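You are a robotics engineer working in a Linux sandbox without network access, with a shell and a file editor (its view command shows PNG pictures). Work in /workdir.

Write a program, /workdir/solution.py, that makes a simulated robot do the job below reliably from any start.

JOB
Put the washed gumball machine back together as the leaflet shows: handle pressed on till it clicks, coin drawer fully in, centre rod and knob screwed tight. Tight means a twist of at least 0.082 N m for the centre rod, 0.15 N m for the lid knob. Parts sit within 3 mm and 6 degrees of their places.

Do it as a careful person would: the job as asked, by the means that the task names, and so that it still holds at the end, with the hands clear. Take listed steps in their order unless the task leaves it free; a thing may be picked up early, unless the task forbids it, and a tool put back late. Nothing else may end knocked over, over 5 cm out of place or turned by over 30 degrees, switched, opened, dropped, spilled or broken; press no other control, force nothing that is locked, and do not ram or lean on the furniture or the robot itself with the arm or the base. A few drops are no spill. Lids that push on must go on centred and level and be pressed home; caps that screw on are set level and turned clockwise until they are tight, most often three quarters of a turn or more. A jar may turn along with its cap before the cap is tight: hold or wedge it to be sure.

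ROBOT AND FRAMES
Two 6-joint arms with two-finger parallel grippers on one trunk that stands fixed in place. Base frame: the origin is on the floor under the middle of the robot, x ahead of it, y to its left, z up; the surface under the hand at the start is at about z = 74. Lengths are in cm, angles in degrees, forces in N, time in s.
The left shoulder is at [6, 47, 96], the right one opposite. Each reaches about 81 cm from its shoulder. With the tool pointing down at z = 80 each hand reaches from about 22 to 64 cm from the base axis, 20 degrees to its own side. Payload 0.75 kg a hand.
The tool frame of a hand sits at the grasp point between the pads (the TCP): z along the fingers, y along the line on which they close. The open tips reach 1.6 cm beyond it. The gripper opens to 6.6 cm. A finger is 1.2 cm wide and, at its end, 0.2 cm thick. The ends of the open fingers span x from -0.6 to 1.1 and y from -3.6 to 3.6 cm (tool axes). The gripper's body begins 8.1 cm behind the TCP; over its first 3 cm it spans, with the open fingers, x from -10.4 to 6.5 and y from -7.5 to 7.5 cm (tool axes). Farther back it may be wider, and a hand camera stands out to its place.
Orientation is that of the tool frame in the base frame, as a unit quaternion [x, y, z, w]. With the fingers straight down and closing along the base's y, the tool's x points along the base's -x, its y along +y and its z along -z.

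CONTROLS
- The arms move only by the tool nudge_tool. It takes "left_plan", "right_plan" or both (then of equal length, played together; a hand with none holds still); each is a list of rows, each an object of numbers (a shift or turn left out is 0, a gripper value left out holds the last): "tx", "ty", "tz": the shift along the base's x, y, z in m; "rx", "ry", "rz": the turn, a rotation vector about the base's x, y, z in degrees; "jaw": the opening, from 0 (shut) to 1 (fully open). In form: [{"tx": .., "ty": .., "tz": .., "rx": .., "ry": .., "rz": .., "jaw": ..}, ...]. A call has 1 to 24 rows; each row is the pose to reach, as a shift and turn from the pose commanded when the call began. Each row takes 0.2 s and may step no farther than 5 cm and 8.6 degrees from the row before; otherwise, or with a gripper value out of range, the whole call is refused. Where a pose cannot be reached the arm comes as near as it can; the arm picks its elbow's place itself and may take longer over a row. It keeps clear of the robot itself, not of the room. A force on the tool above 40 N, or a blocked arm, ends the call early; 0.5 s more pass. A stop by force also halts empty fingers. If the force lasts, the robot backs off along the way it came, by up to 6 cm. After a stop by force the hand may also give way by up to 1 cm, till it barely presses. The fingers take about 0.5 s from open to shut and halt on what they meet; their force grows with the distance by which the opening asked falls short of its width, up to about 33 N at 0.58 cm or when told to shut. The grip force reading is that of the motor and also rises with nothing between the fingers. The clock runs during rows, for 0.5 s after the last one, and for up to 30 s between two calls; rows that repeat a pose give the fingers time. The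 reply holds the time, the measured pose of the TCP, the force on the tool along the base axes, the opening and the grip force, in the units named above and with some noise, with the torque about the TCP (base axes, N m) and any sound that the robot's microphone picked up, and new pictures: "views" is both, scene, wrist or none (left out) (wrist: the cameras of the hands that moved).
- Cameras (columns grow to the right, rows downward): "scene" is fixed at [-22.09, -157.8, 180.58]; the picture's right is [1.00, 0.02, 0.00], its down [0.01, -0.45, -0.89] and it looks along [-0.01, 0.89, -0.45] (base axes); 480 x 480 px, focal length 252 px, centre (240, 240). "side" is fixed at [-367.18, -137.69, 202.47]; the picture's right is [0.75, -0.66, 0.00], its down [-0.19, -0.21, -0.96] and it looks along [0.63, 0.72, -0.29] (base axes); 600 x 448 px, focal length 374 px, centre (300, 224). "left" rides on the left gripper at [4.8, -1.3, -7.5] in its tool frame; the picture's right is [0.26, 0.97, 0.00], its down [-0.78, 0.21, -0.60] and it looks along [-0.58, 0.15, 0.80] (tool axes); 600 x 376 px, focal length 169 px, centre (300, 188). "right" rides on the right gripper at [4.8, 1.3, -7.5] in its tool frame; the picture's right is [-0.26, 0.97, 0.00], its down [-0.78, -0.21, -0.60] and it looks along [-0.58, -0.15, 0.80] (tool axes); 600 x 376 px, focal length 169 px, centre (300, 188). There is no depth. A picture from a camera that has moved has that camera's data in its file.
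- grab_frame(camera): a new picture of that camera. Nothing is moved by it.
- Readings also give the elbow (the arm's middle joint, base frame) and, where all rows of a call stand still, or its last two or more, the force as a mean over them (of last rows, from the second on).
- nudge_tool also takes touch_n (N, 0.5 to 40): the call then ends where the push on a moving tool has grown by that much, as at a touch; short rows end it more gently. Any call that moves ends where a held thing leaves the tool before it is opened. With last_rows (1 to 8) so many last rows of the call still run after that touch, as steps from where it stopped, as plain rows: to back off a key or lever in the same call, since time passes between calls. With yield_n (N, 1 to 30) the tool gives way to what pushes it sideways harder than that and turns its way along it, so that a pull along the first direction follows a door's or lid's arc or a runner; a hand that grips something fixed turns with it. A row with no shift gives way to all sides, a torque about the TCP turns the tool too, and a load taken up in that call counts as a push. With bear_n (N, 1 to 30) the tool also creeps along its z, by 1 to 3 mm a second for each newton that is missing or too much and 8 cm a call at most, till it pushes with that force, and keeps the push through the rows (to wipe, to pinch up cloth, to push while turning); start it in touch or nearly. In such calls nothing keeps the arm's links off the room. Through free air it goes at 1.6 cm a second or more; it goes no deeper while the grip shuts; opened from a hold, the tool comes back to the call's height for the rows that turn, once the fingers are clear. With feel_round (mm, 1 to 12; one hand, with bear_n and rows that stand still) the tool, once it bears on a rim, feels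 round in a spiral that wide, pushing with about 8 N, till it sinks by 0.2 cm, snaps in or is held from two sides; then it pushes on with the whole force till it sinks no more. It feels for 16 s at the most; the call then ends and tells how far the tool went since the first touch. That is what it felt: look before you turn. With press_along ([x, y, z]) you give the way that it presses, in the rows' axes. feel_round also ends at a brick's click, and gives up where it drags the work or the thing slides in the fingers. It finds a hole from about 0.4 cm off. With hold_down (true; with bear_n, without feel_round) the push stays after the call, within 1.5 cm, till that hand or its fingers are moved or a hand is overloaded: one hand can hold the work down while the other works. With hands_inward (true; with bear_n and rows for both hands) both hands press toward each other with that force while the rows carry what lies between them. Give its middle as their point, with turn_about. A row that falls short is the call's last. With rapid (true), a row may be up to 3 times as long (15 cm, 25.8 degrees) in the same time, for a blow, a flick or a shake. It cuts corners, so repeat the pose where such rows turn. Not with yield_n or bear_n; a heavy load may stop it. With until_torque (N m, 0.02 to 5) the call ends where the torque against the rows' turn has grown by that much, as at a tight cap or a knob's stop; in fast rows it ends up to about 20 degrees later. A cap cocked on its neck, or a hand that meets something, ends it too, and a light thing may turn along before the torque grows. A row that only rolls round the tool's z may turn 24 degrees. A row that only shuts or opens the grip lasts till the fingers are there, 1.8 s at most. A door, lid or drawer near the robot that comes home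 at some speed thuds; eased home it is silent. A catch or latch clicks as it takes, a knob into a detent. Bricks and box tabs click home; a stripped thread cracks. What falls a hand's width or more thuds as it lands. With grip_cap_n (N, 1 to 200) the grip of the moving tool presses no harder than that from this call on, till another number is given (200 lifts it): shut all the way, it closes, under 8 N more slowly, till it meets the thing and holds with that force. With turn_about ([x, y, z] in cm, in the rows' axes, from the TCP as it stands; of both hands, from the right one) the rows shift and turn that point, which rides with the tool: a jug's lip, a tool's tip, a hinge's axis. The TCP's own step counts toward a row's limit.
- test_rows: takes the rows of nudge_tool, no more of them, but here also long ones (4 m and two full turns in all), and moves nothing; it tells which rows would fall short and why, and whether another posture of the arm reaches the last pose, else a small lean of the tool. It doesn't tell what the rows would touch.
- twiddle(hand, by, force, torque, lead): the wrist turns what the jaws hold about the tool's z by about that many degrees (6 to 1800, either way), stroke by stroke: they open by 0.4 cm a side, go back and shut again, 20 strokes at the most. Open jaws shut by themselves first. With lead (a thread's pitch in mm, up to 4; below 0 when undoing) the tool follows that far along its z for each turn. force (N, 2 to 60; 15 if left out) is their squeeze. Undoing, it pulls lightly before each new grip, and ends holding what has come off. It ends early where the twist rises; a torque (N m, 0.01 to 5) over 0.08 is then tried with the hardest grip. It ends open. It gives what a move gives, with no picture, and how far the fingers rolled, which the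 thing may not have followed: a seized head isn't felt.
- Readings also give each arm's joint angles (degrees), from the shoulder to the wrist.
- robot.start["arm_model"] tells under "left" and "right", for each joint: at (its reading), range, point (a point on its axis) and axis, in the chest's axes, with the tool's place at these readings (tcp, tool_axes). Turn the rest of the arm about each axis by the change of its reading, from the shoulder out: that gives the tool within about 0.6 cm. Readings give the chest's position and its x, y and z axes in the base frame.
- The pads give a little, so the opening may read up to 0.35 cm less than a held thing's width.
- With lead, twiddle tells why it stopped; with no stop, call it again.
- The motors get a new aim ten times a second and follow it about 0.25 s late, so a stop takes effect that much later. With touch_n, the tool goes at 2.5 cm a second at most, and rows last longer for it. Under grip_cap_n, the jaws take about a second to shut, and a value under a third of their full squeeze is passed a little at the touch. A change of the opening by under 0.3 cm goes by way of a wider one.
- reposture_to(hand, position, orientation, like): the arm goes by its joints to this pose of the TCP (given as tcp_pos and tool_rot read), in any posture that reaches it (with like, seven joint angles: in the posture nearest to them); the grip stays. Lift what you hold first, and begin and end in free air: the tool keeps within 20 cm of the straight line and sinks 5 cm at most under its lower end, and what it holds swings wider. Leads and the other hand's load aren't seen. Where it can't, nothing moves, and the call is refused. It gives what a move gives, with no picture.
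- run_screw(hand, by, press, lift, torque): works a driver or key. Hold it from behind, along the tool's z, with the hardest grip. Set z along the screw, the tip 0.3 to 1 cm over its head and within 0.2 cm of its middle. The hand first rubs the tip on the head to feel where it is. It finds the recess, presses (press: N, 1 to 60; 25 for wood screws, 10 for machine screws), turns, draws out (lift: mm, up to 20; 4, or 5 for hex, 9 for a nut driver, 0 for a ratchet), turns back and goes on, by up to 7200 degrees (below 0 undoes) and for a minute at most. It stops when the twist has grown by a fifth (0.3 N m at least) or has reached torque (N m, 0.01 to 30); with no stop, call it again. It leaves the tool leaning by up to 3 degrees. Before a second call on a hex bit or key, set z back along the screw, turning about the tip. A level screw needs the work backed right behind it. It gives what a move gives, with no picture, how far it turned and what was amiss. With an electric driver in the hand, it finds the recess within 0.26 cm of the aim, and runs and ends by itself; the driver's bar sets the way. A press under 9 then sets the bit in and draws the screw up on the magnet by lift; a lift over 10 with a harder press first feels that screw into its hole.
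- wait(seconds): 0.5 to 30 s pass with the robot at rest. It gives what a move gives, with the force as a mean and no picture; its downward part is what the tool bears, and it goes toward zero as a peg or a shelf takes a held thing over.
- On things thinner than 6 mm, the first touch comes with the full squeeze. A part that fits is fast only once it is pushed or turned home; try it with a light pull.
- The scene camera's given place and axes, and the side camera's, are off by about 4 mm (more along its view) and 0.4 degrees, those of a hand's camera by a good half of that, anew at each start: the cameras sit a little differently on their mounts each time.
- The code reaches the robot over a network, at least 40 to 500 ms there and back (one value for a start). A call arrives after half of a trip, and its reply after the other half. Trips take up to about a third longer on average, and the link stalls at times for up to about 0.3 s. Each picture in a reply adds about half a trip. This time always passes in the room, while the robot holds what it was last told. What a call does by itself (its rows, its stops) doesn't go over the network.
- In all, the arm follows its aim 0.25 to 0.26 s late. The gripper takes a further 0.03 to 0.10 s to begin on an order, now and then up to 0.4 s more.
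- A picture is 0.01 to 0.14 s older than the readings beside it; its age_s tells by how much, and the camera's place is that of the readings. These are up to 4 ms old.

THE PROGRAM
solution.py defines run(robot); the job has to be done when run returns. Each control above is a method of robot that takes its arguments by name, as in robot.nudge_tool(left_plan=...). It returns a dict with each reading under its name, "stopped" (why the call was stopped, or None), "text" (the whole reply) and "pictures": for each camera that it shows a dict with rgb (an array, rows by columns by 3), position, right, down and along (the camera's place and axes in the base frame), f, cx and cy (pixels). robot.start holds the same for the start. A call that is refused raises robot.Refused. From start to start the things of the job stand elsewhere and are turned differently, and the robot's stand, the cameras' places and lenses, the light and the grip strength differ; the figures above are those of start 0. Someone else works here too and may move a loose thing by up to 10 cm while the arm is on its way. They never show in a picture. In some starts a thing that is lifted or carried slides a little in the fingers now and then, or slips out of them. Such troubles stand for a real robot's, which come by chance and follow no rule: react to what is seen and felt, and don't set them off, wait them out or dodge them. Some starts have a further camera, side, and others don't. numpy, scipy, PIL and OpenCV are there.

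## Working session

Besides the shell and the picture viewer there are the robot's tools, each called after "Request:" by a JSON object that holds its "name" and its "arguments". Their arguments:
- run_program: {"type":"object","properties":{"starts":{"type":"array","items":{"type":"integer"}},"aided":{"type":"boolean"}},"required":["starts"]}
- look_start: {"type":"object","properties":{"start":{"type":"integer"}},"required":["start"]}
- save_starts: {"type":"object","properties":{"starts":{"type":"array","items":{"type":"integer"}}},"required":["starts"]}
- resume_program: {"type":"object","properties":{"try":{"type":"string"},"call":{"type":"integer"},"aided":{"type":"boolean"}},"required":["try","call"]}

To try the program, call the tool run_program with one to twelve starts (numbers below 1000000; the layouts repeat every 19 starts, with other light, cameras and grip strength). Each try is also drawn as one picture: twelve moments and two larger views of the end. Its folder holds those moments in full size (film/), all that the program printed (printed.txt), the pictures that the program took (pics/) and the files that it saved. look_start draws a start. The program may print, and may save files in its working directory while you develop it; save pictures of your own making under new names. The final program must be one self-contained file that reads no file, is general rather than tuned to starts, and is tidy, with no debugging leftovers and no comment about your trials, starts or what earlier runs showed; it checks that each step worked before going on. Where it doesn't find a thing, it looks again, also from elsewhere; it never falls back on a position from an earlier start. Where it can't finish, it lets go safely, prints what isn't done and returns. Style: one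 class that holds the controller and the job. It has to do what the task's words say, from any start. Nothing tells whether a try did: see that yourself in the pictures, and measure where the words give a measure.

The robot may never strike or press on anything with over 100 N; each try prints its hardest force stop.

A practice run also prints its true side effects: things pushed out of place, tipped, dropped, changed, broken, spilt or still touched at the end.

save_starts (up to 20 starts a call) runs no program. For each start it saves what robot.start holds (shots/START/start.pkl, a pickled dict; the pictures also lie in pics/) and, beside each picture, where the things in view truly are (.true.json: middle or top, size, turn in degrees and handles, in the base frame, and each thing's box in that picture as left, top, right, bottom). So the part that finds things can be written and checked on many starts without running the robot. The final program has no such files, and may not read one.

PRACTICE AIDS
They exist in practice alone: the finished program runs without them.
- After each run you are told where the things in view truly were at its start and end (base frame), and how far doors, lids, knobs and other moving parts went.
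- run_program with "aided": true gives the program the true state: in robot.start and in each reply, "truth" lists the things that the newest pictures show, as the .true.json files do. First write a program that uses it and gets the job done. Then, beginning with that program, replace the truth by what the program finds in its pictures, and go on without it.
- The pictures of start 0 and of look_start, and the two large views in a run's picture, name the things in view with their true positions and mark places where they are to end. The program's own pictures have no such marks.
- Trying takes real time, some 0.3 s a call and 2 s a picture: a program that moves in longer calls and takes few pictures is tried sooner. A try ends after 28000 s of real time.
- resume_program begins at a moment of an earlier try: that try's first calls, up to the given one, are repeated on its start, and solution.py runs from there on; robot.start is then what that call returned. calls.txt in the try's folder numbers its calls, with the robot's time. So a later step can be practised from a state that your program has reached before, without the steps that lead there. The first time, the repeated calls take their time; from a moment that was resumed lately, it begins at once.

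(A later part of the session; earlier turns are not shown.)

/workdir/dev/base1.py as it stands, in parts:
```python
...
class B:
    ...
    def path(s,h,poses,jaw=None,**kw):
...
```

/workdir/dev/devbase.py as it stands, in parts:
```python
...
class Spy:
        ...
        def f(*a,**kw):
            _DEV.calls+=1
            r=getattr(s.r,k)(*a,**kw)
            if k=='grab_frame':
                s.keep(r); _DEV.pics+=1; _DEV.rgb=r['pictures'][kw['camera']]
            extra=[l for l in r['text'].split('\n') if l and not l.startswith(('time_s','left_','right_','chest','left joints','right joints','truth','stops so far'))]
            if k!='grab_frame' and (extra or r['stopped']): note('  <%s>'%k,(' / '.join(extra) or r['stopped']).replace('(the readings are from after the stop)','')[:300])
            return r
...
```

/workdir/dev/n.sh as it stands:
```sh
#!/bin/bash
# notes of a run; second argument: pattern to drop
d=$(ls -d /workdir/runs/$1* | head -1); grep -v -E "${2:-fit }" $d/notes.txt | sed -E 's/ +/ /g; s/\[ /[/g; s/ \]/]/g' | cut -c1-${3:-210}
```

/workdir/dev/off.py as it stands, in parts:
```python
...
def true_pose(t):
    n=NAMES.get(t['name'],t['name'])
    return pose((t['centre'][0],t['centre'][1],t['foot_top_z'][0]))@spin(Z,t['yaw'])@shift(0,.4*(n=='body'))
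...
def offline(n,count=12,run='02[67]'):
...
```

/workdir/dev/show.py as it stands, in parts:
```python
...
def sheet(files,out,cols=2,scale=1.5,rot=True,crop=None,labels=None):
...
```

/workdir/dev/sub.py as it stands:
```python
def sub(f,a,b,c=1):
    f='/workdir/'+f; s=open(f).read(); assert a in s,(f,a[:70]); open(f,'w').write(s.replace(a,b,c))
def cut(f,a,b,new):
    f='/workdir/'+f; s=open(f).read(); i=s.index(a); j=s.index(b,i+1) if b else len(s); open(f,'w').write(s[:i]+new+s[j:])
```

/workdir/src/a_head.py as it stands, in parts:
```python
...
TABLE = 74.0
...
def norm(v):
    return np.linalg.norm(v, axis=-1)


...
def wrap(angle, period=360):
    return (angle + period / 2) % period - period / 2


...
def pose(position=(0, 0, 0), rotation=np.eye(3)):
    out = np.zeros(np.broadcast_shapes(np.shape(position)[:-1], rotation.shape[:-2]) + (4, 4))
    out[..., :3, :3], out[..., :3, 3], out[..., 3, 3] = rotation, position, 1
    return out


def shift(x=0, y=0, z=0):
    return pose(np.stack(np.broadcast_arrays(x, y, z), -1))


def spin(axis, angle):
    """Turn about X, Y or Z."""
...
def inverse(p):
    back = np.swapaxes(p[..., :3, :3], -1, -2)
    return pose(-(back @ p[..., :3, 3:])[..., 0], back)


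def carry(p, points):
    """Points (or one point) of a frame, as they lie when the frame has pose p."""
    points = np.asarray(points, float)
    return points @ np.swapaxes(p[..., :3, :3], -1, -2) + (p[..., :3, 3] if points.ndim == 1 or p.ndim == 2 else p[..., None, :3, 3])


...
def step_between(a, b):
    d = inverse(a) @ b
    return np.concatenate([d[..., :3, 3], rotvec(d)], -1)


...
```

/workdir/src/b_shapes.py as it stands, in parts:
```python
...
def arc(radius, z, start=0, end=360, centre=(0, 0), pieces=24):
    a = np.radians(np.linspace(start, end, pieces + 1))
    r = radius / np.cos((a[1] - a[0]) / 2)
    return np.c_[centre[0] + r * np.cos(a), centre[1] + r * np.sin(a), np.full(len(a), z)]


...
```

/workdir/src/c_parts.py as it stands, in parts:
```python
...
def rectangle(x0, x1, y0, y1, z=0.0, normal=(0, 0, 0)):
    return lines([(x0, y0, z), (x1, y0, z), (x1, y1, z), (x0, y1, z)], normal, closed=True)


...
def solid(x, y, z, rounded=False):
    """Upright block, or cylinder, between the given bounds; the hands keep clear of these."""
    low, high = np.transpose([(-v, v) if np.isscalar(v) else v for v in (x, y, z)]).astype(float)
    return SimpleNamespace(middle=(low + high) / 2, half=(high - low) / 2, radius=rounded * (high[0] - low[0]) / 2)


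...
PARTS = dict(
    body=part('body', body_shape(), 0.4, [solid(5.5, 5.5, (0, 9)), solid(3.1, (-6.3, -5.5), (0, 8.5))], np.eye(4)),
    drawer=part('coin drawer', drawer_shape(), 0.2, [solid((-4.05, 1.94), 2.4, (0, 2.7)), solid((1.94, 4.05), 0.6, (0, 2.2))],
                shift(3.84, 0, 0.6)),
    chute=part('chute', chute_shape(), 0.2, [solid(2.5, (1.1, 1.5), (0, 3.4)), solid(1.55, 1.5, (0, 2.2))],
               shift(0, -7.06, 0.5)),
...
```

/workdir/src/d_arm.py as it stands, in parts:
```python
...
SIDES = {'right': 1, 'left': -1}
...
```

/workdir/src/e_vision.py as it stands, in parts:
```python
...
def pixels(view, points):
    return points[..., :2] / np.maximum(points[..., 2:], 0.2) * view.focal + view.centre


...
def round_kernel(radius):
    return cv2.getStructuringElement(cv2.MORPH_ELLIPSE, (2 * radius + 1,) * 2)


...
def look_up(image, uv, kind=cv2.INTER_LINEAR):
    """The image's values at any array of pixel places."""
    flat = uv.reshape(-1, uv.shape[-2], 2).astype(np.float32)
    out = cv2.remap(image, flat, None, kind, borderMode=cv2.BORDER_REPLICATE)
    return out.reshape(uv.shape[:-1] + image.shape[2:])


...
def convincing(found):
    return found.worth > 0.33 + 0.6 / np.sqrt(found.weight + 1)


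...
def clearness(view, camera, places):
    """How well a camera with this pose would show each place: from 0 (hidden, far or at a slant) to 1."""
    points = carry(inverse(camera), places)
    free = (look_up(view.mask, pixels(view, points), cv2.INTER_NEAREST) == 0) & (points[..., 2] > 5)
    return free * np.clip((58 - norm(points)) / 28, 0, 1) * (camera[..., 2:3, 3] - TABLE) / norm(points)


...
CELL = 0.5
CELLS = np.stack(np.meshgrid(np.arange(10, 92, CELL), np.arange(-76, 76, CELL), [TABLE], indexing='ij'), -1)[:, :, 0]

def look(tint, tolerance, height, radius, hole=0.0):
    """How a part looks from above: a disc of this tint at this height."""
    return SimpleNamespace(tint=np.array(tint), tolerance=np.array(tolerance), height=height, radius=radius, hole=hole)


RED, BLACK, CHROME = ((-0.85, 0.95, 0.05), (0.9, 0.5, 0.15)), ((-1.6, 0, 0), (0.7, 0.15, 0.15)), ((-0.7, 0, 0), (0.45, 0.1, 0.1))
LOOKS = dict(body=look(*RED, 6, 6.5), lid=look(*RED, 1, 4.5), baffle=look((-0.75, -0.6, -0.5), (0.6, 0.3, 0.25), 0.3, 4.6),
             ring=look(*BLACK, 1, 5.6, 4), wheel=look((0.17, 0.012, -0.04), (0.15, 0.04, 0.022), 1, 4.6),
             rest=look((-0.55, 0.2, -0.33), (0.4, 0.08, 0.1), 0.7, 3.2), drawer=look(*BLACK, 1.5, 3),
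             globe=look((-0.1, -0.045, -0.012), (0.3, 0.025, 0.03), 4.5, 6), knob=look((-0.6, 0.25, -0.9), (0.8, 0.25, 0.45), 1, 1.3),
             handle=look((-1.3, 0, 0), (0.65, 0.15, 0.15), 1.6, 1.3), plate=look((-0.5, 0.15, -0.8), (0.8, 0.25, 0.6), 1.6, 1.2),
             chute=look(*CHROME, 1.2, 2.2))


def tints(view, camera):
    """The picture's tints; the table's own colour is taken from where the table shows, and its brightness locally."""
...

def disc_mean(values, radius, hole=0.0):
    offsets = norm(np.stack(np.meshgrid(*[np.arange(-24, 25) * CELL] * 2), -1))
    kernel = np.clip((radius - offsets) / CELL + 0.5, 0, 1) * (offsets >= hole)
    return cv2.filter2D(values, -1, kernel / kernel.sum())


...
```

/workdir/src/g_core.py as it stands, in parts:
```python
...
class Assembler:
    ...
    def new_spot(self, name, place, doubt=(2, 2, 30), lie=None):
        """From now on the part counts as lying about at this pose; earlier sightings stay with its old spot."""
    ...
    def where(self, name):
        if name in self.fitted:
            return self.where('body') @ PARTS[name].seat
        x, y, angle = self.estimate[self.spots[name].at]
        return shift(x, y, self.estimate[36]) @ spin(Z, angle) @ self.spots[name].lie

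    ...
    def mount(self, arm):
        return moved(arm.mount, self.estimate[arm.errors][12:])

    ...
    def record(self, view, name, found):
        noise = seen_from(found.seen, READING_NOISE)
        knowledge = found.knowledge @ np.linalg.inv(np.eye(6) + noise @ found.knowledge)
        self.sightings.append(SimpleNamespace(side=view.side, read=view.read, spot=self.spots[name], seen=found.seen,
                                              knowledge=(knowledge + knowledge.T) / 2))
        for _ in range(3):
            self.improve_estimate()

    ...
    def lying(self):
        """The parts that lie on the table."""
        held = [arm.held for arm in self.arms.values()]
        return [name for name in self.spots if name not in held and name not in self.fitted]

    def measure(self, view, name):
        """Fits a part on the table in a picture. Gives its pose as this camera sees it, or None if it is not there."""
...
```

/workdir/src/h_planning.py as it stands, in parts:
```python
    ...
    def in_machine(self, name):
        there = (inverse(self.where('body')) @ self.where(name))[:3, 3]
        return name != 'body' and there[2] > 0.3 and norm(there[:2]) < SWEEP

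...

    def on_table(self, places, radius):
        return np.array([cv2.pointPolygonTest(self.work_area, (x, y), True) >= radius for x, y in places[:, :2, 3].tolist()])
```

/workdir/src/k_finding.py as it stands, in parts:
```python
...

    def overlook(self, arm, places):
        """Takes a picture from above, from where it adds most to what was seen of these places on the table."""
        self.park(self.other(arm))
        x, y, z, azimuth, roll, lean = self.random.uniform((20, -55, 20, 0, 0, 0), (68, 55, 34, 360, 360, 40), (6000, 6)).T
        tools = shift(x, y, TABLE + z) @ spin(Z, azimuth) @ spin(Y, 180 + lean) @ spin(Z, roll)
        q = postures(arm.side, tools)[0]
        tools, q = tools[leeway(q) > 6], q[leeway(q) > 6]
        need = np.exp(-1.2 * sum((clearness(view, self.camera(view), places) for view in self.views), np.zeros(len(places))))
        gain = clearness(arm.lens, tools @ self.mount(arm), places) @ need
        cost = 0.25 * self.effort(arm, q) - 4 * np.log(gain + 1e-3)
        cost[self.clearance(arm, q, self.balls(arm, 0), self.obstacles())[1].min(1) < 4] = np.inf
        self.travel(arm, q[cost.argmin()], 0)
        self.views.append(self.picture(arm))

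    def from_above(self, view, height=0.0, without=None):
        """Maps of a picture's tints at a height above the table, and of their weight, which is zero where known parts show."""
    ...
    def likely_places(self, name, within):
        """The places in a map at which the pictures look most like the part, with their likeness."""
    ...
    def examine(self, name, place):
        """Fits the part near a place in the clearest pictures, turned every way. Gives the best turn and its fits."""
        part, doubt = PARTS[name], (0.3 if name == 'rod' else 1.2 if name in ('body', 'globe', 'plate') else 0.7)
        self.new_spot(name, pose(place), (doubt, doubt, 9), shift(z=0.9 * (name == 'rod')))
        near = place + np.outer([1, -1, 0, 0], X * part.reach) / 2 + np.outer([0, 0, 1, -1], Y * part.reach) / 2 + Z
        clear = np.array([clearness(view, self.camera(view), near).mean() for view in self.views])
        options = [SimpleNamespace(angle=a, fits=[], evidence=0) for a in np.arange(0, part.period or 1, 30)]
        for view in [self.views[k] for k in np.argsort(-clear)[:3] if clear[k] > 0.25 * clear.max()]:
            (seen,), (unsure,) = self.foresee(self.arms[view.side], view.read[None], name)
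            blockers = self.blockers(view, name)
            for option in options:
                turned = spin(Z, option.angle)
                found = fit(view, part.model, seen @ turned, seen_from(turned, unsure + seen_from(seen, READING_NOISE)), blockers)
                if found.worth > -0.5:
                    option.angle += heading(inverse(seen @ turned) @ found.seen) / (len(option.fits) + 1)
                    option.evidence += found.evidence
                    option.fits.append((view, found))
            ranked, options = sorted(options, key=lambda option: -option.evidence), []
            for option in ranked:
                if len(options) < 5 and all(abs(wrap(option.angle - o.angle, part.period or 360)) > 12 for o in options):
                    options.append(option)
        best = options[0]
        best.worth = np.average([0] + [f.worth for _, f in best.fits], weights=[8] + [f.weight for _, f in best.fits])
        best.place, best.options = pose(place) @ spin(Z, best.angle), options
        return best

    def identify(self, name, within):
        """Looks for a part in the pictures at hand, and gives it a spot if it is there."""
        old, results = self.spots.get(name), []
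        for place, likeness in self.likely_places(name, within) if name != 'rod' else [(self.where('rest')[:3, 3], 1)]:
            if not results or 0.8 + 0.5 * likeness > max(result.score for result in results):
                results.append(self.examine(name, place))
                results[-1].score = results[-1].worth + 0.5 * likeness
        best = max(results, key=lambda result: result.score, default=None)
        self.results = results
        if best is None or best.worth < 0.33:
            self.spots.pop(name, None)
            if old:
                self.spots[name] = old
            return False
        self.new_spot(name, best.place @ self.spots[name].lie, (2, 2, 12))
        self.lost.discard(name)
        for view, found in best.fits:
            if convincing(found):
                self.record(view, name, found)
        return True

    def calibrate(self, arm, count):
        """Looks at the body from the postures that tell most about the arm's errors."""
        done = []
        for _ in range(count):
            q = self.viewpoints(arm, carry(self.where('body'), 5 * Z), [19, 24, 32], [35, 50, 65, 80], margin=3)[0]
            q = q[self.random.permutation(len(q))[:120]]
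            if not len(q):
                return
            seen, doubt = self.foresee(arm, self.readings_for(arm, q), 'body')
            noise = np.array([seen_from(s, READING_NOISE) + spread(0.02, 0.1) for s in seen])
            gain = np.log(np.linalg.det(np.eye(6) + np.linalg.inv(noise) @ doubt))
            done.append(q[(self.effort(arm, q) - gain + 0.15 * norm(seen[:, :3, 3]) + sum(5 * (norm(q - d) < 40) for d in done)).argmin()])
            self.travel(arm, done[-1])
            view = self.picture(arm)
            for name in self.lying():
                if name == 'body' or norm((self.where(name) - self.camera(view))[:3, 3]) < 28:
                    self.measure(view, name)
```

```bash
cd /workdir; cat > /tmp/e.py <<'E'
exec(open('/workdir/dev/sub.py').read())
sub('src/e_vision.py',"""knob=look((-0.6, 0.25, -0.9), (0.8, 0.25, 0.45), 1, 1.3),
             handle=look((-1.3, 0, 0), (0.65, 0.15, 0.15), 1.6, 1.3), plate=look((-0.5, 0.15, -0.8), (0.8, 0.25, 0.6), 1.6, 1.2),
             chute=look(*CHROME, 1.2, 2.2))""","""plate=look((-0.5, 0.15, -0.8), (0.8, 0.25, 0.6), 1.6, 1.2),
             knob=look((-0.6, 0.25, -0.9), (0.8, 0.25, 0.45), 1, 1.3), handle=look((-1.3, 0, 0), (0.65, 0.15, 0.15), 1.6, 1.3),
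             chute=look(*CHROME, 1.2, 2.2))""")
sub('src/e_vision.py',"def disc_mean(","""def looks_bare(tint):
    return (np.abs(tint) < (0.45, 0.03, 0.03)).all(-1)


def around(place, radius):
    return norm(CELLS[..., :2] - place[:2]) < radius


def disc_mean(""")
cut('src/k_finding.py',"        best = options[0]","    def calibrate(",'''        best = options[0]
        best.worth = np.average([0] + [f.worth for _, f in best.fits], weights=[8] + [f.weight for _, f in best.fits])
        best.place = pose(place) @ spin(Z, best.angle)
        best.sure = best.worth > 0.45 and (name == 'rod' or all(o.evidence < 0.87 * best.evidence for o in options[1:]))
        return best

    def identify(self, name, within):
        """Looks for a part in the pictures at hand and gives it a spot if it is there. Tells whether that is beyond doubt."""
        old, results = self.spots.get(name), []
        for other in self.lying():
            if other not in (name, *self.lost):
                within = within & ~around(self.where(other)[:3, 3], 0.6 * (PARTS[other].reach + PARTS[name].reach))
        for place, likeness in self.likely_places(name, within) if name != 'rod' else [(self.where('rest')[:3, 3], 1)]:
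            bonus = 0.5 * min(likeness, 0.5)
            if not results or 0.8 + bonus > max(result.score for result in results):
                results.append(self.examine(name, place))
                results[-1].score = results[-1].worth + bonus
        best = max(results, key=lambda result: result.score, default=None)
        if best is None or best.worth < 0.33:
            self.spots.pop(name, None)
            if old:
                self.spots[name] = old
            return False
        self.new_spot(name, best.place @ self.spots[name].lie, (2, 2, 12))
        self.lost.discard(name)
        for view, found in best.fits:
            if convincing(found):
                self.record(view, name, found)
        return best.sure

    def survey(self):
        """Looks over the table and finds the parts; doubtful ones count as lost, to be looked for more closely."""
        for arm in self.arms.values():
            half = (np.abs(CELLS[..., 0] - 50) < 30) & (np.abs(CELLS[..., 1] + 28 * SIDES[arm.side]) < 34)
            for _ in range(6):
                self.overlook(arm, CELLS[::8, ::8][half[::8, ::8]])
        self.lost = {name for name in (*LOOKS, 'rod') if not (name in LOOKS or 'rest' in self.spots) or not self.identify(name, WORK_AREA)}

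    def find(self, name):
        """Looks for a lost part: first near its last place, then ever more widely."""
        last = self.where(name)[:3, 3] if name in self.spots else None
        if last is not None and self.in_machine(name) and self.find_in_machine(name):
            return
        for radius in (8, 14, 14, 14, 24, 24, 24, 24) * (last is not None) + (200,) * 10:
            if name not in self.lost and radius > 14:
                return
            area = WORK_AREA & (last is None or around(last, radius))
            places = CELLS[area][::1 + area.sum() // 300]
            least_seen = places[(self.coverage(places) + 0.01 * norm(places - places.mean(0))).argmin()]
            self.overlook(self.arms['left' if least_seen[1] > 0 else 'right'], places)
            if self.identify(name, WORK_AREA & (last is None or around(last, radius + 6))):
                return
        if name in self.lost:
            raise RuntimeError('the %s is nowhere to be seen' % PARTS[name].title)

    def map_table(self):
        """Works out where things may be put down, and blocks off the other things that stand on the table."""
        bare, strange, seen = 0, 0, 0.003
        for view in self.views:
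            tint, weight = self.from_above(view)
            bare += weight * looks_bare(tint)
            strange += weight * (norm(tint / (1.3, 0.5, 0.75)) > 1)
            seen += weight
        profile = bare[:, 90:-90].sum(1) / seen[:, 90:-90].sum(1)
        edge = np.convolve(profile, np.repeat([1, -1], 8), 'same')[:60].argmax()
        zones = [np.any([around(self.where(name)[:3, 3], PARTS[name].reach + extra) for name in self.spots], 0) for extra in (1.5, 4)]
        free = cv2.morphologyEx(((bare > 0.5 * seen) | zones[0]).astype(np.uint8), cv2.MORPH_CLOSE, round_kernel(6))
        things = ((strange > 0.6 * seen) & ~zones[1]).astype(np.uint8)
        free[:edge + 1] = things[:edge + 3] = 0
        self.table_room = CELL * cv2.distanceTransform(free, cv2.DIST_L2, 5)
        self.backdrop, self.unknown = shift(max(self.where(name)[0, 3] for name in self.spots) + 9, 0, TABLE) @ spin(Y, 25), []
        things = cv2.morphologyEx(things, cv2.MORPH_OPEN, round_kernel(3))
        for height, cells in ((4, things), (10.5, cv2.erode(things, round_kernel(8)))):
            for i, j in product(range(0, cells.shape[0], 24), range(0, cells.shape[1], 24)):
                tile = CELLS[i:i + 24, j:j + 24][cells[i:i + 24, j:j + 24] > 0]
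                if len(tile) > 8:
                    self.unknown.append(solid(*np.transpose([tile.min(0), tile.max(0)])[:2], (TABLE, TABLE + height)))

    def watch(self, view, but):
        """Notes the parts that are no longer at their places, where the picture shows bare table."""
        camera, tint = self.camera(view), None
        for name in set(self.lying()) & set(LOOKS) - self.lost - {but}:
            kind, place = LOOKS[name], self.where(name)
            points = carry(place, arc(max(0.6 * kind.radius, kind.hole + 0.7), kind.height, pieces=16))
            if norm((place - camera)[:3, 3]) < 36 and (clearness(view, camera, points) > 0.25).mean() > 0.8:
                tint = tints(view, camera) if tint is None else tint
                if looks_bare(look_up(tint, pixels(view, carry(inverse(camera), points)))).mean() > 0.6 and self.measure(view, name) is None:
                    self.lost.add(name)
                    self.views = []

''')
sub('src/k_finding.py',"""        need = np.exp(-1.2 * sum((clearness(view, self.camera(view), places) for view in self.views), np.zeros(len(places))))
        gain = clearness(arm.lens, tools @ self.mount(arm), places) @ need
""","""        gain = clearness(arm.lens, tools @ self.mount(arm), places) @ np.exp(-1.2 * self.coverage(places))
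""")
sub('src/k_finding.py',"    def overlook(",'''    def coverage(self, places):
        return sum((clearness(view, self.camera(view), places) for view in self.views), np.zeros(len(places)))

    def overlook(''')
sub('src/e_vision.py',"\n\n\ndef look(tint","\nWORK_AREA = (np.abs(CELLS[..., 0] - 50) < 30) & (np.abs(CELLS[..., 1]) < 66)\n\n\ndef look(tint")
cut('src/h_planning.py',"    def on_table(",None,'''    def on_table(self, places, radius):
        return look_up(self.table_room, ((places[:, :2, 3] - CELLS[0, 0, :2]) / CELL)[:, ::-1]) >= radius
''')
E
python /tmp/e.py; cat > /tmp/tm.py <<'E'
exec(open('/workdir/dev/off.py').read())
for n in eval(sys.argv[1]):
    me,T=offline(n); t0=time.time()
    me.overlook=lambda *a:None
    me.survey(); bad=[]
    for k in me.spots:
        if k in T:
            d=step_between(true_pose(T[k]),me.where(k)); a=abs(wrap(d[5],PARTS[k].period)) if PARTS[k].period else 0
            if norm(d[:2])>3 or (a>12 and k!='rod'): bad.append((k,d[[0,1,5]]))
    me.map_table()
    print(n,'%.0fs'%(time.time()-t0),'lost',me.lost,'bad',bad,'blocks',len(me.unknown),flush=True)
    tot=0;w=1e-3
    for v in me.views:
        t,wt=me.from_above(v); tot=tot+t*wt[...,None]**2; w=w+wt**2
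    t=tot/w[...,None]
    im=np.dstack([t[...,0]+t[...,1]*3,t[...,0],t[...,0]+t[...,2]*3]); im=np.clip(170*np.exp(im),0,255).astype(np.uint8); im[w<.002]=0
    im=np.ascontiguousarray(im)
    for r,c in ((.1,(0,0,255)),(7,(0,255,255))): cv2.drawContours(im,cv2.findContours((me.table_room>r).astype(np.uint8),cv2.RETR_LIST,cv2.CHAIN_APPROX_NONE)[0],-1,c,1)
    for b in me.unknown:
        a,c=[tuple(((b.middle+s*b.half)[:2]-CELLS[0,0,:2])[::-1].astype(int).tolist()) for s in(-1,1)]; cv2.rectangle(im,(a[0]*2,a[1]*2),(c[0]*2,c[1]*2),(255,0,255) if b.half[2]>3 else (255,255,0),1)
    cv2.imwrite('/tmp/m%d.png'%n,cv2.resize(im[::-1,::-1,::-1],None,fx=1.6,fy=1.6))
E
export OMP_NUM_THREADS=1; (python /tmp/tm.py 'range(19,28)' > /tmp/o1 2>&1 &  python /tmp/tm.py 'range(28,38)' > /tmp/o2 2>&1; wait); cat /tmp/o1 /tmp/o2;  python -c "
import sys;sys.path.insert(0,'dev');from show import sheet
sheet(['/tmp/m%d.png'%n for n in range(19,38)],'/tmp/a.png',4,1,False)"
```

```text
Still running in the background as job /tmp/bash_jobs.1000/560ff1f573cf (pid 7299).
```

```bash
cat /tmp/bash_jobs.1000/560ff1f573cf/stdout /tmp/bash_jobs.1000/560ff1f573cf/stderr
```

```text
19 69s lost set() bad [] blocks 7
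20 72s lost set() bad [] blocks 5
21 76s lost {'plate'} bad [] blocks 8
22 43s lost set() bad [] blocks 3
23 72s lost {'knob', 'body'} bad [] blocks 11
24 59s lost set() bad [] blocks 18
25 73s lost set() bad [] blocks 19
26 59s lost set() bad [] blocks 16
27 80s lost set() bad [] blocks 12
28 67s lost set() bad [] blocks 16
29 69s lost {'globe'} bad [] blocks 4
30 65s lost {'globe'} bad [] blocks 8
31 64s lost set() bad [] blocks 15
32 62s lost set() bad [] blocks 17
33 70s lost set() bad [] blocks 9
34 60s lost {'knob'} bad [] blocks 15
35 52s lost set() bad [] blocks 12
36 69s lost set() bad [] blocks 13
37 68s lost {'globe'} bad [] blocks 7
```

View /tmp/a.png

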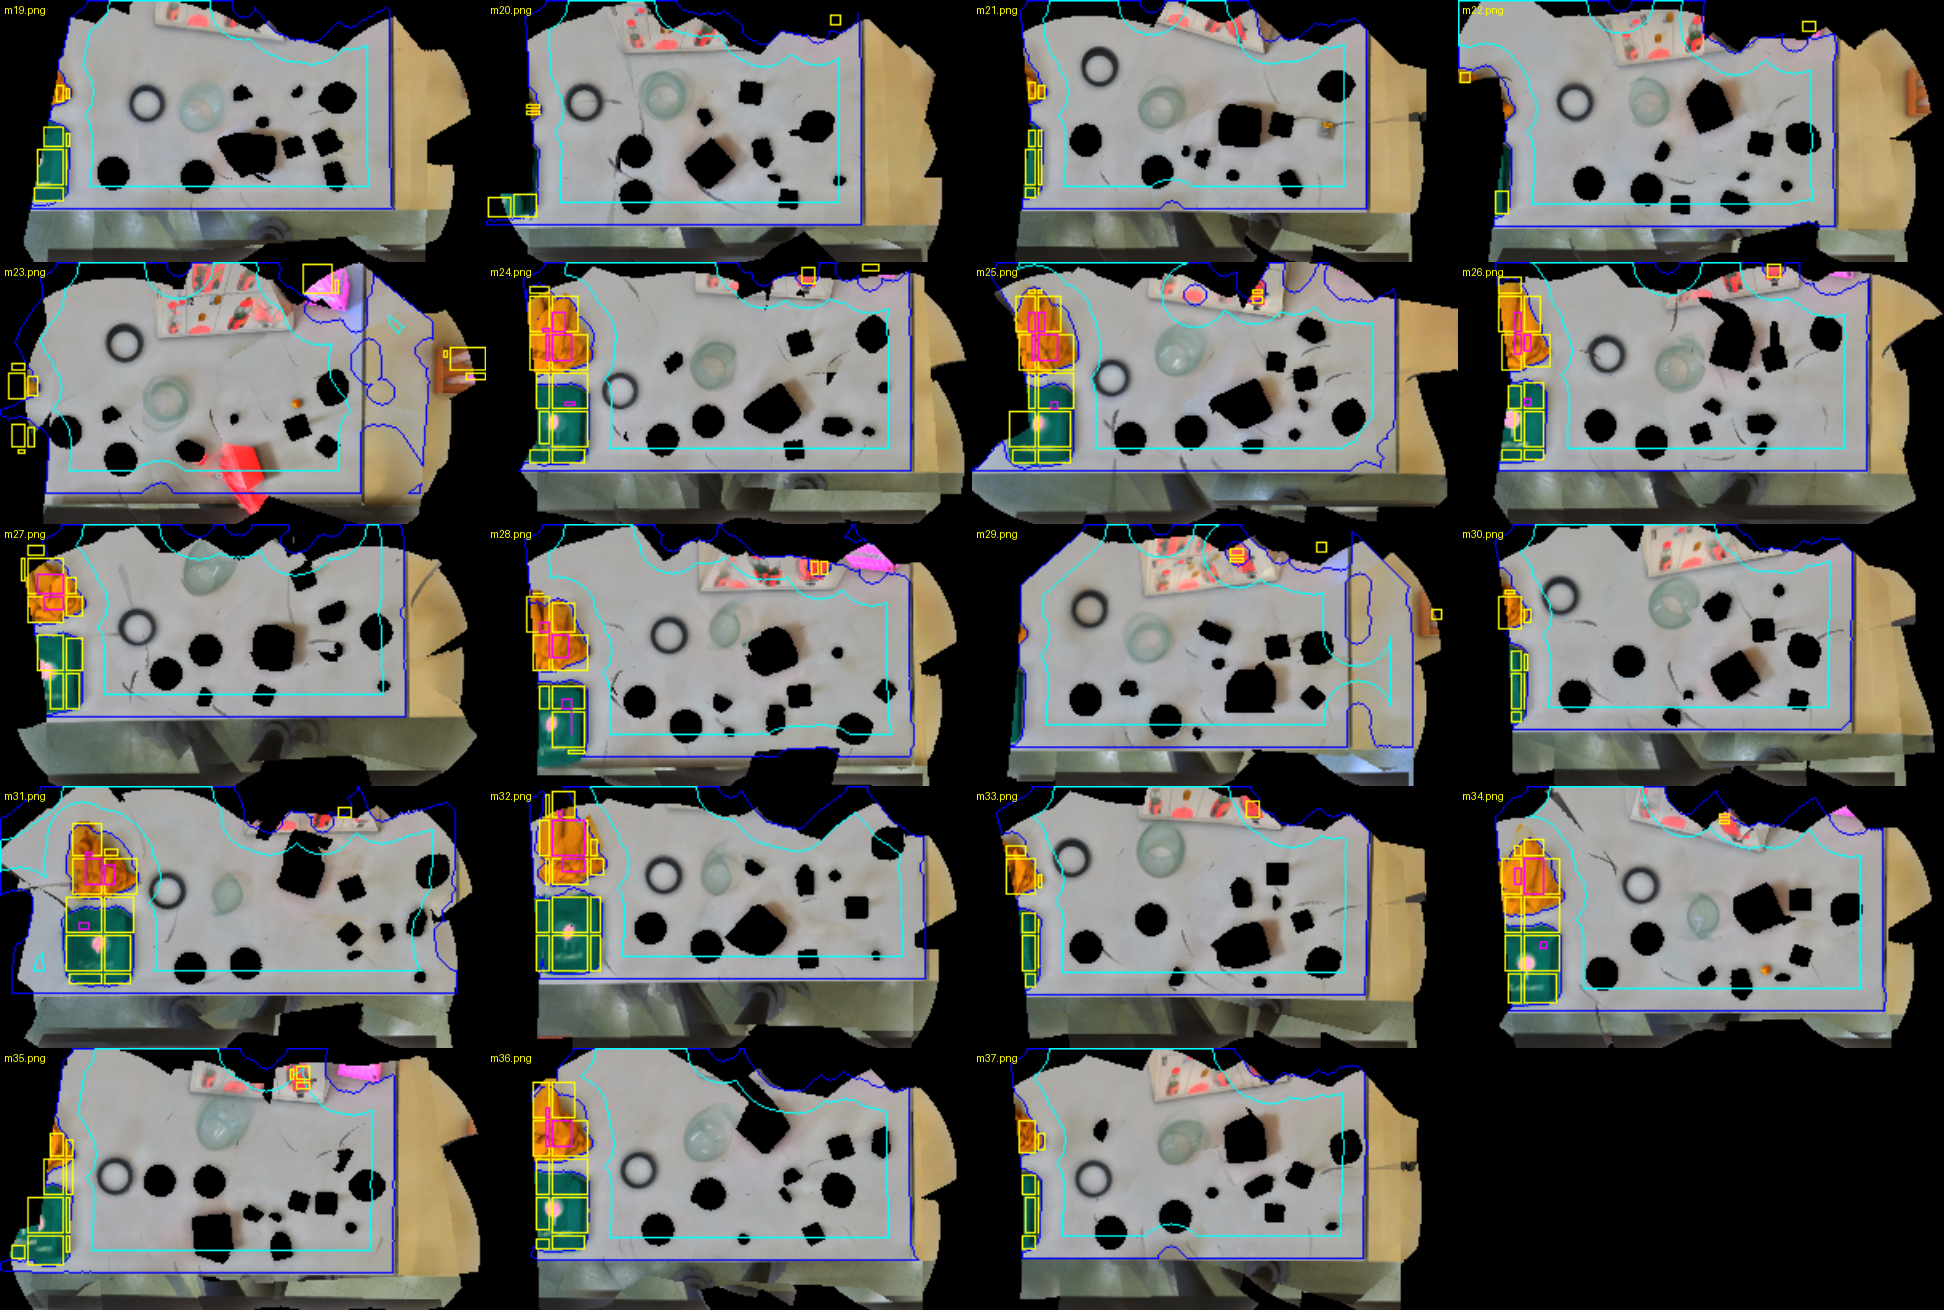

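```bash
cd /workdir; cat > /tmp/q.py <<'E'
exec(open('/workdir/dev/off.py').read())
for n in (23,29,21,30):
    me,T=offline(n); R=[]
    for view in me.views:
        camera=me.camera(view); colours = np.log(view.image + 8)
        tint = np.dstack([colours.mean(2), colours[..., 0] - colours[..., 1], colours[..., 2] - colours[..., 1]])
        middle = CELLS[(np.abs(CELLS[..., 0] - 52) < 20) & (np.abs(CELLS[..., 1] - 3) < 40)][::3]
        samples = look_up(tint, pixels(view, carry(inverse(camera), middle)))[clearness(view, camera, middle) > 0]
        if len(samples)<50: R.append([0,0,0,len(samples)]); continue
        typical = samples[::len(samples) // 50 or 1]
        alike = (np.abs(samples - typical[:, None]) < (0.3, 0.02, 0.02)).all(-1)
        R.append([*np.median(samples[alike[alike.sum(1).argmax()]], 0)*(1,10,10),len(samples)])
    print(n); print(np.array(R).T)
E
export OMP_NUM_THREADS=1; python /tmp/q.py | cut -c1-260
```

```text
23
[[   5.23    5.1     5.07    5.15    5.14    5.03    5.23    5.13    5.12    5.24    5.08    5.11]
 [   0.23    0.25    0.26    0.26    0.26    0.28    0.48    0.43    0.51    0.48    0.52    0.52]
 [  -1.     -1.02   -1.01   -1.     -1.01   -1.09   -1.17   -1.13   -1.19   -1.18   -1.2    -1.2 ]
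 [1636.   1184.   1641.   1699.   1566.    104.   1138.    416.   1330.    557.   1221.   1897.  ]]
29
[[   5.08    5.1     5.21    5.18    5.1     5.14    5.14    5.08    5.17    5.11    5.15    5.12]
 [   0.66    0.68    0.63    0.65    0.71    0.68    0.1     0.19    0.1     0.16    0.1     0.15]
 [  -0.88   -0.92   -0.77   -0.83   -0.96   -0.9    -0.46   -0.63   -0.48   -0.55   -0.45   -0.52]
 [1784.   1194.   1613.   1722.    259.   2143.   1077.    390.   1264.    422.   1480.   1198.  ]]
21
[[   5.12    5.16    5.22    5.13    5.15    5.12    5.37    5.4     5.33    5.32    5.25    5.35]
 [   0.08    0.06    0.04    0.07    0.06    0.09   -0.04   -0.09   -0.06   -0.05    0.04   -0.06]
 [  -0.57   -0.52   -0.49   -0.54   -0.62   -0.59   -0.58   -0.49   -0.57   -0.58   -0.58   -0.55]
 [1693.   1646.   1744.   1759.    223.   1528.   1131.    388.   1318.    506.   1346.   1472.  ]]
30
[[   5.02    5.05    5.16    5.04    5.09    5.11    5.18    5.16    5.19    5.14    5.13    5.09]
 [  -0.06   -0.06   -0.08   -0.08   -0.05   -0.06   -0.65   -0.66   -0.66   -0.62   -0.63   -0.58]
 [  -0.33   -0.35   -0.22   -0.26   -0.38   -0.35   -0.19   -0.16   -0.18   -0.25   -0.17   -0.2 ]
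 [1630.   1637.    823.   1697.    232.   1538.   1123.    418.   1308.    462.   1212.   1711.  ]]
```

```bash
cd /workdir; ls runs/025_start4; for s in 4 6 9 1; do echo == $s; dev/n.sh 025_start$s 'fit |offset' 120 | sed -n '/INSTALL rod/,/INSTALL ring/p' | grep -v -E 'stroke True' | cut -c1-110; done; cat /tmp/k.py; tail -20 runs/025_start4/printed.txt
```

```text
calls.txt
film
film.png
log.pkl
notes.txt
pics
printed.txt
solution.py
== 4
[845 c462 p112] INSTALL rod
[845 c462 p112] take rod right lean 30.00 cost 4.00
[858 c469 p114] gap 1.09 of 1.21
[861 c471 p115] fetched rod hold [-0.04 -0.04 -0.05 -0.17 0.01 0.19]
[906 c496 p118] take rod left lean 0.00 cost 4.00
[927 c507 p120] gap 1.08 of 1.21
[1094 c582 p127] <nudge_tool> stopped in row 16 (left hand): the torque grew by the amount asked; the commande
[1098 c582 p127] stroke False 273.59 z 18.43 gap 1.09
[1116 c595 p128] twist 0.14 q6 160.30 lead -0.23 gap 1.12
[1122 c600 p128] twist 0.17 q6 158.18 lead -0.61 gap 1.12
[1127 c604 p129] seated True
[1127 c604 p129] TRUE rod in body [-0.04 0.02 14.6] yaw 149.00 tilt 0 body [29.1, 3.4, 78.5] 40.00 0
[1127 c604 p129] DONE rod
[1127 c604 p129] INSTALL ring
== 6
[731 c372 p100] INSTALL rod
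[731 c372 p100] take rod right lean 0.00 cost 0.37
[745 c379 p102] gap 1.10 of 1.21
[748 c381 p103] fetched rod hold [-0.08 0.04 -0.03 0.22 0.3 0.15]
[956 c466 p112] <nudge_tool> stopped in row 10 (right hand): the torque grew by the amount asked; the commande
[958 c466 p112] stroke False 228.51 z 18.66 gap 1.09
[977 c479 p113] twist 0.09 q6 -148.73 lead 0.50 gap 1.15
[983 c484 p113] twist 0.16 q6 -146.51 lead 0.79 gap 1.16
[990 c489 p113] twist 0.19 q6 -144.18 lead 0.96 gap 1.13
[995 c493 p114] seated True
[995 c493 p114] TRUE rod in body [0.07 0.01 14.6] yaw 88.00 tilt 0 body [31.4, -7.8, 78.5] -94.00 0
[995 c493 p114] DONE rod
[995 c493 p114] INSTALL ring
== 9
[864 c471 p113] INSTALL rod
[864 c471 p113] take rod right lean 0.00 cost 0.34
[885 c482 p115] gap 1.13 of 1.21
[888 c484 p116] fetched rod hold [0.12 -0.1 -0.01 -0.49 -0.38 -0.]
[1064 c558 p125] <nudge_tool> stopped in row 7 (right hand): the torque grew by the amount asked; the commande
[1066 c558 p125] stroke False 208.91 z 18.72 gap 1.10
[1085 c572 p126] twist 0.12 q6 -108.30 lead 0.22 gap 1.14
[1091 c577 p126] twist 0.17 q6 -106.19 lead 0.61 gap 1.15
[1097 c582 p126] twist 0.18 q6 -103.76 lead 0.69 gap 1.14
[1102 c586 p127] seated True
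[1102 c586 p127] TRUE rod in body [0.03 -0. 14.6] yaw 8.00 tilt 0 body [35.7, -6.7, 78.5] -175.00 0
[1102 c586 p127] DONE rod
[1102 c586 p127] INSTALL ring
== 1
[1312 c719 p148] INSTALL rod
[1312 c719 p148] take rod right lean 40.00 cost 5.21
[1335 c727 p150] gap 1.11 of 1.21
[1337 c729 p151] fetched rod hold [-0.27 -0.04 0.01 -0.4 0.94 -0.17]
[1372 c750 p154] take rod right lean 0.00 cost 5.21
[1391 c759 p156] gap 1.10 of 1.21
[1563 c833 p163] <nudge_tool> stopped in row 12 (right hand): the torque grew by the amount asked; the command
[1567 c833 p163] stroke False 251.92 z 18.42 gap 1.15
[1591 c849 p164] twist 0.08 q6 -128.87 lead 0.39 gap 1.06
[1597 c854 p164] twist 0.09 q6 -126.57 lead 0.59 gap 1.07
[1604 c859 p164] twist 0.18 q6 -123.86 lead 0.38 gap 1.13
[1609 c863 p165] seated True
[1609 c863 p165] TRUE rod in body [-0.03 -0.04 14.6] yaw 69.00 tilt 0 body [33.8, -3.2, 78.5] 29.00 0
[1609 c863 p165] DONE rod
[1609 c863 p165] INSTALL ring
exec(open('/workdir/dev/pics.py').read().split("if __name__")[0])
for r in sys.argv[1:]:
    D=getlog(r); L=D['log']; W=D['wr']; print(r)
    last=None
    for i,e in enumerate(L):
        t=e['truth']
        if 'knob' in t and t['knob']['centre'][2]>90:
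            s=SIDES[e['side']]
            rolled=0
            if last is not None:
                ws=[w for w in W if last<=w['call']<=e['call'] and w['side']==e['side']]
                for a,b in zip(ws,ws[1:]):
                    if b['held']: rolled+=s*(b['read'][5]-a['read'][5])
            last=e['call']
            print(i,e['call'],'held' if e['held'] else '    ','rolled %.0f'%rolled,*['%s %s %s'%(n,t[n]['yaw'],t[n]['foot_top_z'][0] if n=='knob' else '') for n in('knob','lid','globe','rod','body') if n in t])
```

```bash
cd /workdir; python /tmp/k.py 025_start4 025_start6; dev/n.sh 025_start6 'fit |offset' 120 | sed -n '/INSTALL knob/,$p' | grep -E 'twist|stroke' | awk '/twist/{printf "%s(%s) ",$5,$9; next}{print ""; print}' | cut -c1-250; tail -8 runs/025_start4/calls.txt | cut -c1-200
```

```text
025_start4
166 753 held rolled 0 knob 19.0 97.6 lid 18.0  globe 118.0  rod -171.0  body 40.0 
167 755 held rolled 0 knob 20.0 96.2 lid 18.0  globe 118.0  rod -171.0  body 40.0 
168 772      rolled 301 knob 75.0 95.2 lid 12.0  globe 112.0  rod -177.0  body 34.0 
169 784      rolled 294 knob 139.0 95.1 lid 12.0  globe 112.0  rod -177.0  body 34.0 
170 795      rolled 299 knob -159.0 95.0 lid 12.0  globe 112.0  rod -177.0  body 34.0 
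171 805      rolled 300 knob -99.0 95.0 lid 12.0  globe 112.0  rod -177.0  body 34.0 
172 818      rolled 258 knob 3.0 94.9 lid 12.0  globe 112.0  rod -177.0  body 34.0 
173 896      rolled 34 knob -12.0 94.9 lid 11.0  globe 111.0  rod -177.0  body 34.0 
174 905      rolled 1 knob -17.0 94.9 lid 11.0  globe 111.0  rod -177.0  body 34.0 
175 981      rolled 34 knob -23.0 94.9 lid 9.0  globe 110.0  rod -177.0  body 33.0 
176 992      rolled 2 knob -24.0 94.9 lid 9.0  globe 110.0  rod -177.0  body 33.0 
177 1024      rolled 11 knob -27.0 94.9 lid 9.0  globe 109.0  rod -177.0  body 33.0 
025_start6
147 619 held rolled 0 knob -75.0 97.4 lid -56.0  globe 128.0  rod -6.0  body -94.0 
148 621 held rolled 0 knob -76.0 96.2 lid -56.0  globe 128.0  rod -6.0  body -94.0 
149 636      rolled 289 knob 4.0 95.2 lid -56.0  globe 128.0  rod -6.0  body -94.0 
150 645      rolled 300 knob 66.0 95.1 lid -56.0  globe 128.0  rod -6.0  body -94.0 
151 655      rolled 300 knob 125.0 95.0 lid -56.0  globe 128.0  rod -6.0  body -94.0 
152 666      rolled 300 knob -175.0 95.0 lid -56.0  globe 128.0  rod -6.0  body -94.0 
153 676      rolled 269 knob -79.0 94.9 lid -57.0  globe 127.0  rod -6.0  body -95.0 
154 755      rolled 35 knob -101.0 94.9 lid -60.0  globe 125.0  rod -8.0  body -97.0 
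155 765      rolled 2 knob -103.0 94.9 lid -60.0  globe 125.0  rod -8.0  body -97.0 
156 826      rolled 27 knob -107.0 94.9 lid -61.0  globe 124.0  rod -9.0  body -97.0 
157 837      rolled 2 knob -108.0 94.9 lid -61.0  globe 124.0  rod -8.0  body -97.0 
158 899      rolled 27 knob -111.0 94.9 lid -62.0  globe 124.0  rod -9.0  body -97.0 
159 911      rolled 4 knob -109.0 94.9 lid -62.0  globe 124.0  rod -9.0  body -97.0 
160 983      rolled 32 knob -114.0 94.9 lid -63.0  globe 123.0  rod -9.0  body -97.0 
161 995      rolled 2 knob -114.0 94.9 lid -63.0  globe 123.0  rod -9.0  body -97.0 
162 1042      rolled 20 knob -117.0 94.9 lid -64.0  globe 122.0  rod -9.0  body -98.0 
163 1052      rolled 2 knob -114.0 94.9 lid -64.0  globe 122.0  rod -9.0  body -98.0 
164 1083      rolled 12 knob -114.0 94.9 lid -64.0  globe 122.0  rod -9.0  body -98.0 
165 1092      rolled 2 knob -114.0 94.9 lid -64.0  globe 122.0  rod -9.0  body -98.0 
166 1148      rolled 25 knob -118.0 94.9 lid -65.0  globe 122.0  rod -9.0  body -98.0 
167 1160      rolled 2 knob -117.0 94.9 lid -65.0  globe 122.0  rod -9.0  body -98.0 
168 1216      rolled 25 knob -120.0 94.9 lid -65.0  globe 121.0  rod -9.0  body -98.0 
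169 1228      rolled 4 knob -119.0 94.9 lid -65.0  globe 121.0  rod -9.0  body -98.0 
170 1264      rolled 14 knob -122.0 94.9 lid -66.0  globe 121.0  rod -9.0  body -98.0 

[1289 c630 p149] stroke True 289.08 z 23.01 gap 2.40

[1318 c641 p150] stroke True 299.99 z 23.03 gap 2.52

[1344 c651 p151] stroke True 299.91 z 22.86 gap 2.48

[1372 c662 p152] stroke True 299.59 z 22.91 gap 2.46

[1396 c671 p153] stroke False 269.01 z 22.95 gap 2.47
0.14(0.83) 0.16(0.59) 0.12(0.76) 0.11(0.83) 0.15(0.42) 0.17(0.65) 0.16(0.46) 0.17(0.85) 0.19(0.74) 0.15(0.56) 0.17(0.64) 0.19(0.75) 0.16(0.63) 0.09(0.33) 
[1514 c760 p155] stroke False 2.42 z 22.99 gap 2.47
0.10(0.46) 0.15(0.67) 0.14(0.66) 0.17(0.56) 0.15(0.86) 0.17(0.63) 0.17(0.54) 0.18(0.43) 0.17(0.34) 0.16(0.35) 0.05(0.31) 
[1607 c832 p157] stroke False 2.31 z 23.00 gap 2.45
0.10(0.74) 0.14(0.43) 0.12(0.76) 0.08(0.42) 0.14(0.72) 0.18(0.93) 0.17(0.65) 0.10(0.03) 0.15(0.79) 0.10(0.57) 0.05(0.23) 
[1702 c906 p159] stroke False 4.13 z 23.09 gap 2.51
0.01(0.17) 0.12(0.69) 0.18(0.60) 0.21(0.80) 0.17(0.71) 0.20(0.79) 0.16(0.40) 0.23(0.99) 0.24(0.78) 0.21(0.91) 0.17(0.57) 0.15(0.58) 0.08(0.47) 
[1811 c990 p161] stroke False 2.50 z 23.03 gap 2.48
0.09(0.41) 0.11(0.89) 0.14(0.38) 0.16(0.77) 0.19(0.73) 0.12(0.66) 0.12(0.49) 0.08(0.46) 
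[1885 c1047 p163] stroke False 2.76 z 23.00 gap 2.51
0.00(0.17) 0.03(0.36) 0.08(0.24) 0.07(0.06) 0.05(0.45) 
[1938 c1087 p165] stroke False 2.48 z 23.07 gap 2.48
0.09(0.47) 0.13(0.67) 0.17(0.86) 0.16(0.46) 0.19(0.77) 0.16(0.86) 0.19(0.65) 0.17(0.56) 0.22(0.78) 0.07(0.39) 
[2027 c1155 p167] stroke False 2.28 z 23.05 gap 2.48
0.13(0.69) 0.09(0.29) 0.10(0.70) 0.12(0.38) 0.21(0.81) 0.15(0.62) 0.15(0.82) 0.13(0.60) 0.13(0.50) 0.06(0.20) 
[2116 c1223 p169] stroke False 4.59 z 22.99 gap 2.51
0.01(0.27) 0.12(0.68) 0.07(0.58) 0.21(0.71) 0.23(1.11) 0.27(1.08) 
1018 1835.6 s wait
1019 1836.7 s wait
1020 1837.7 s wait
1021 1839.1 s nudge_tool
1022 1840.5 s nudge_tool
1023 1842.7 s nudge_tool
1024 1842.7 s grab_frame
1025 1849.1 s nudge_tool
```

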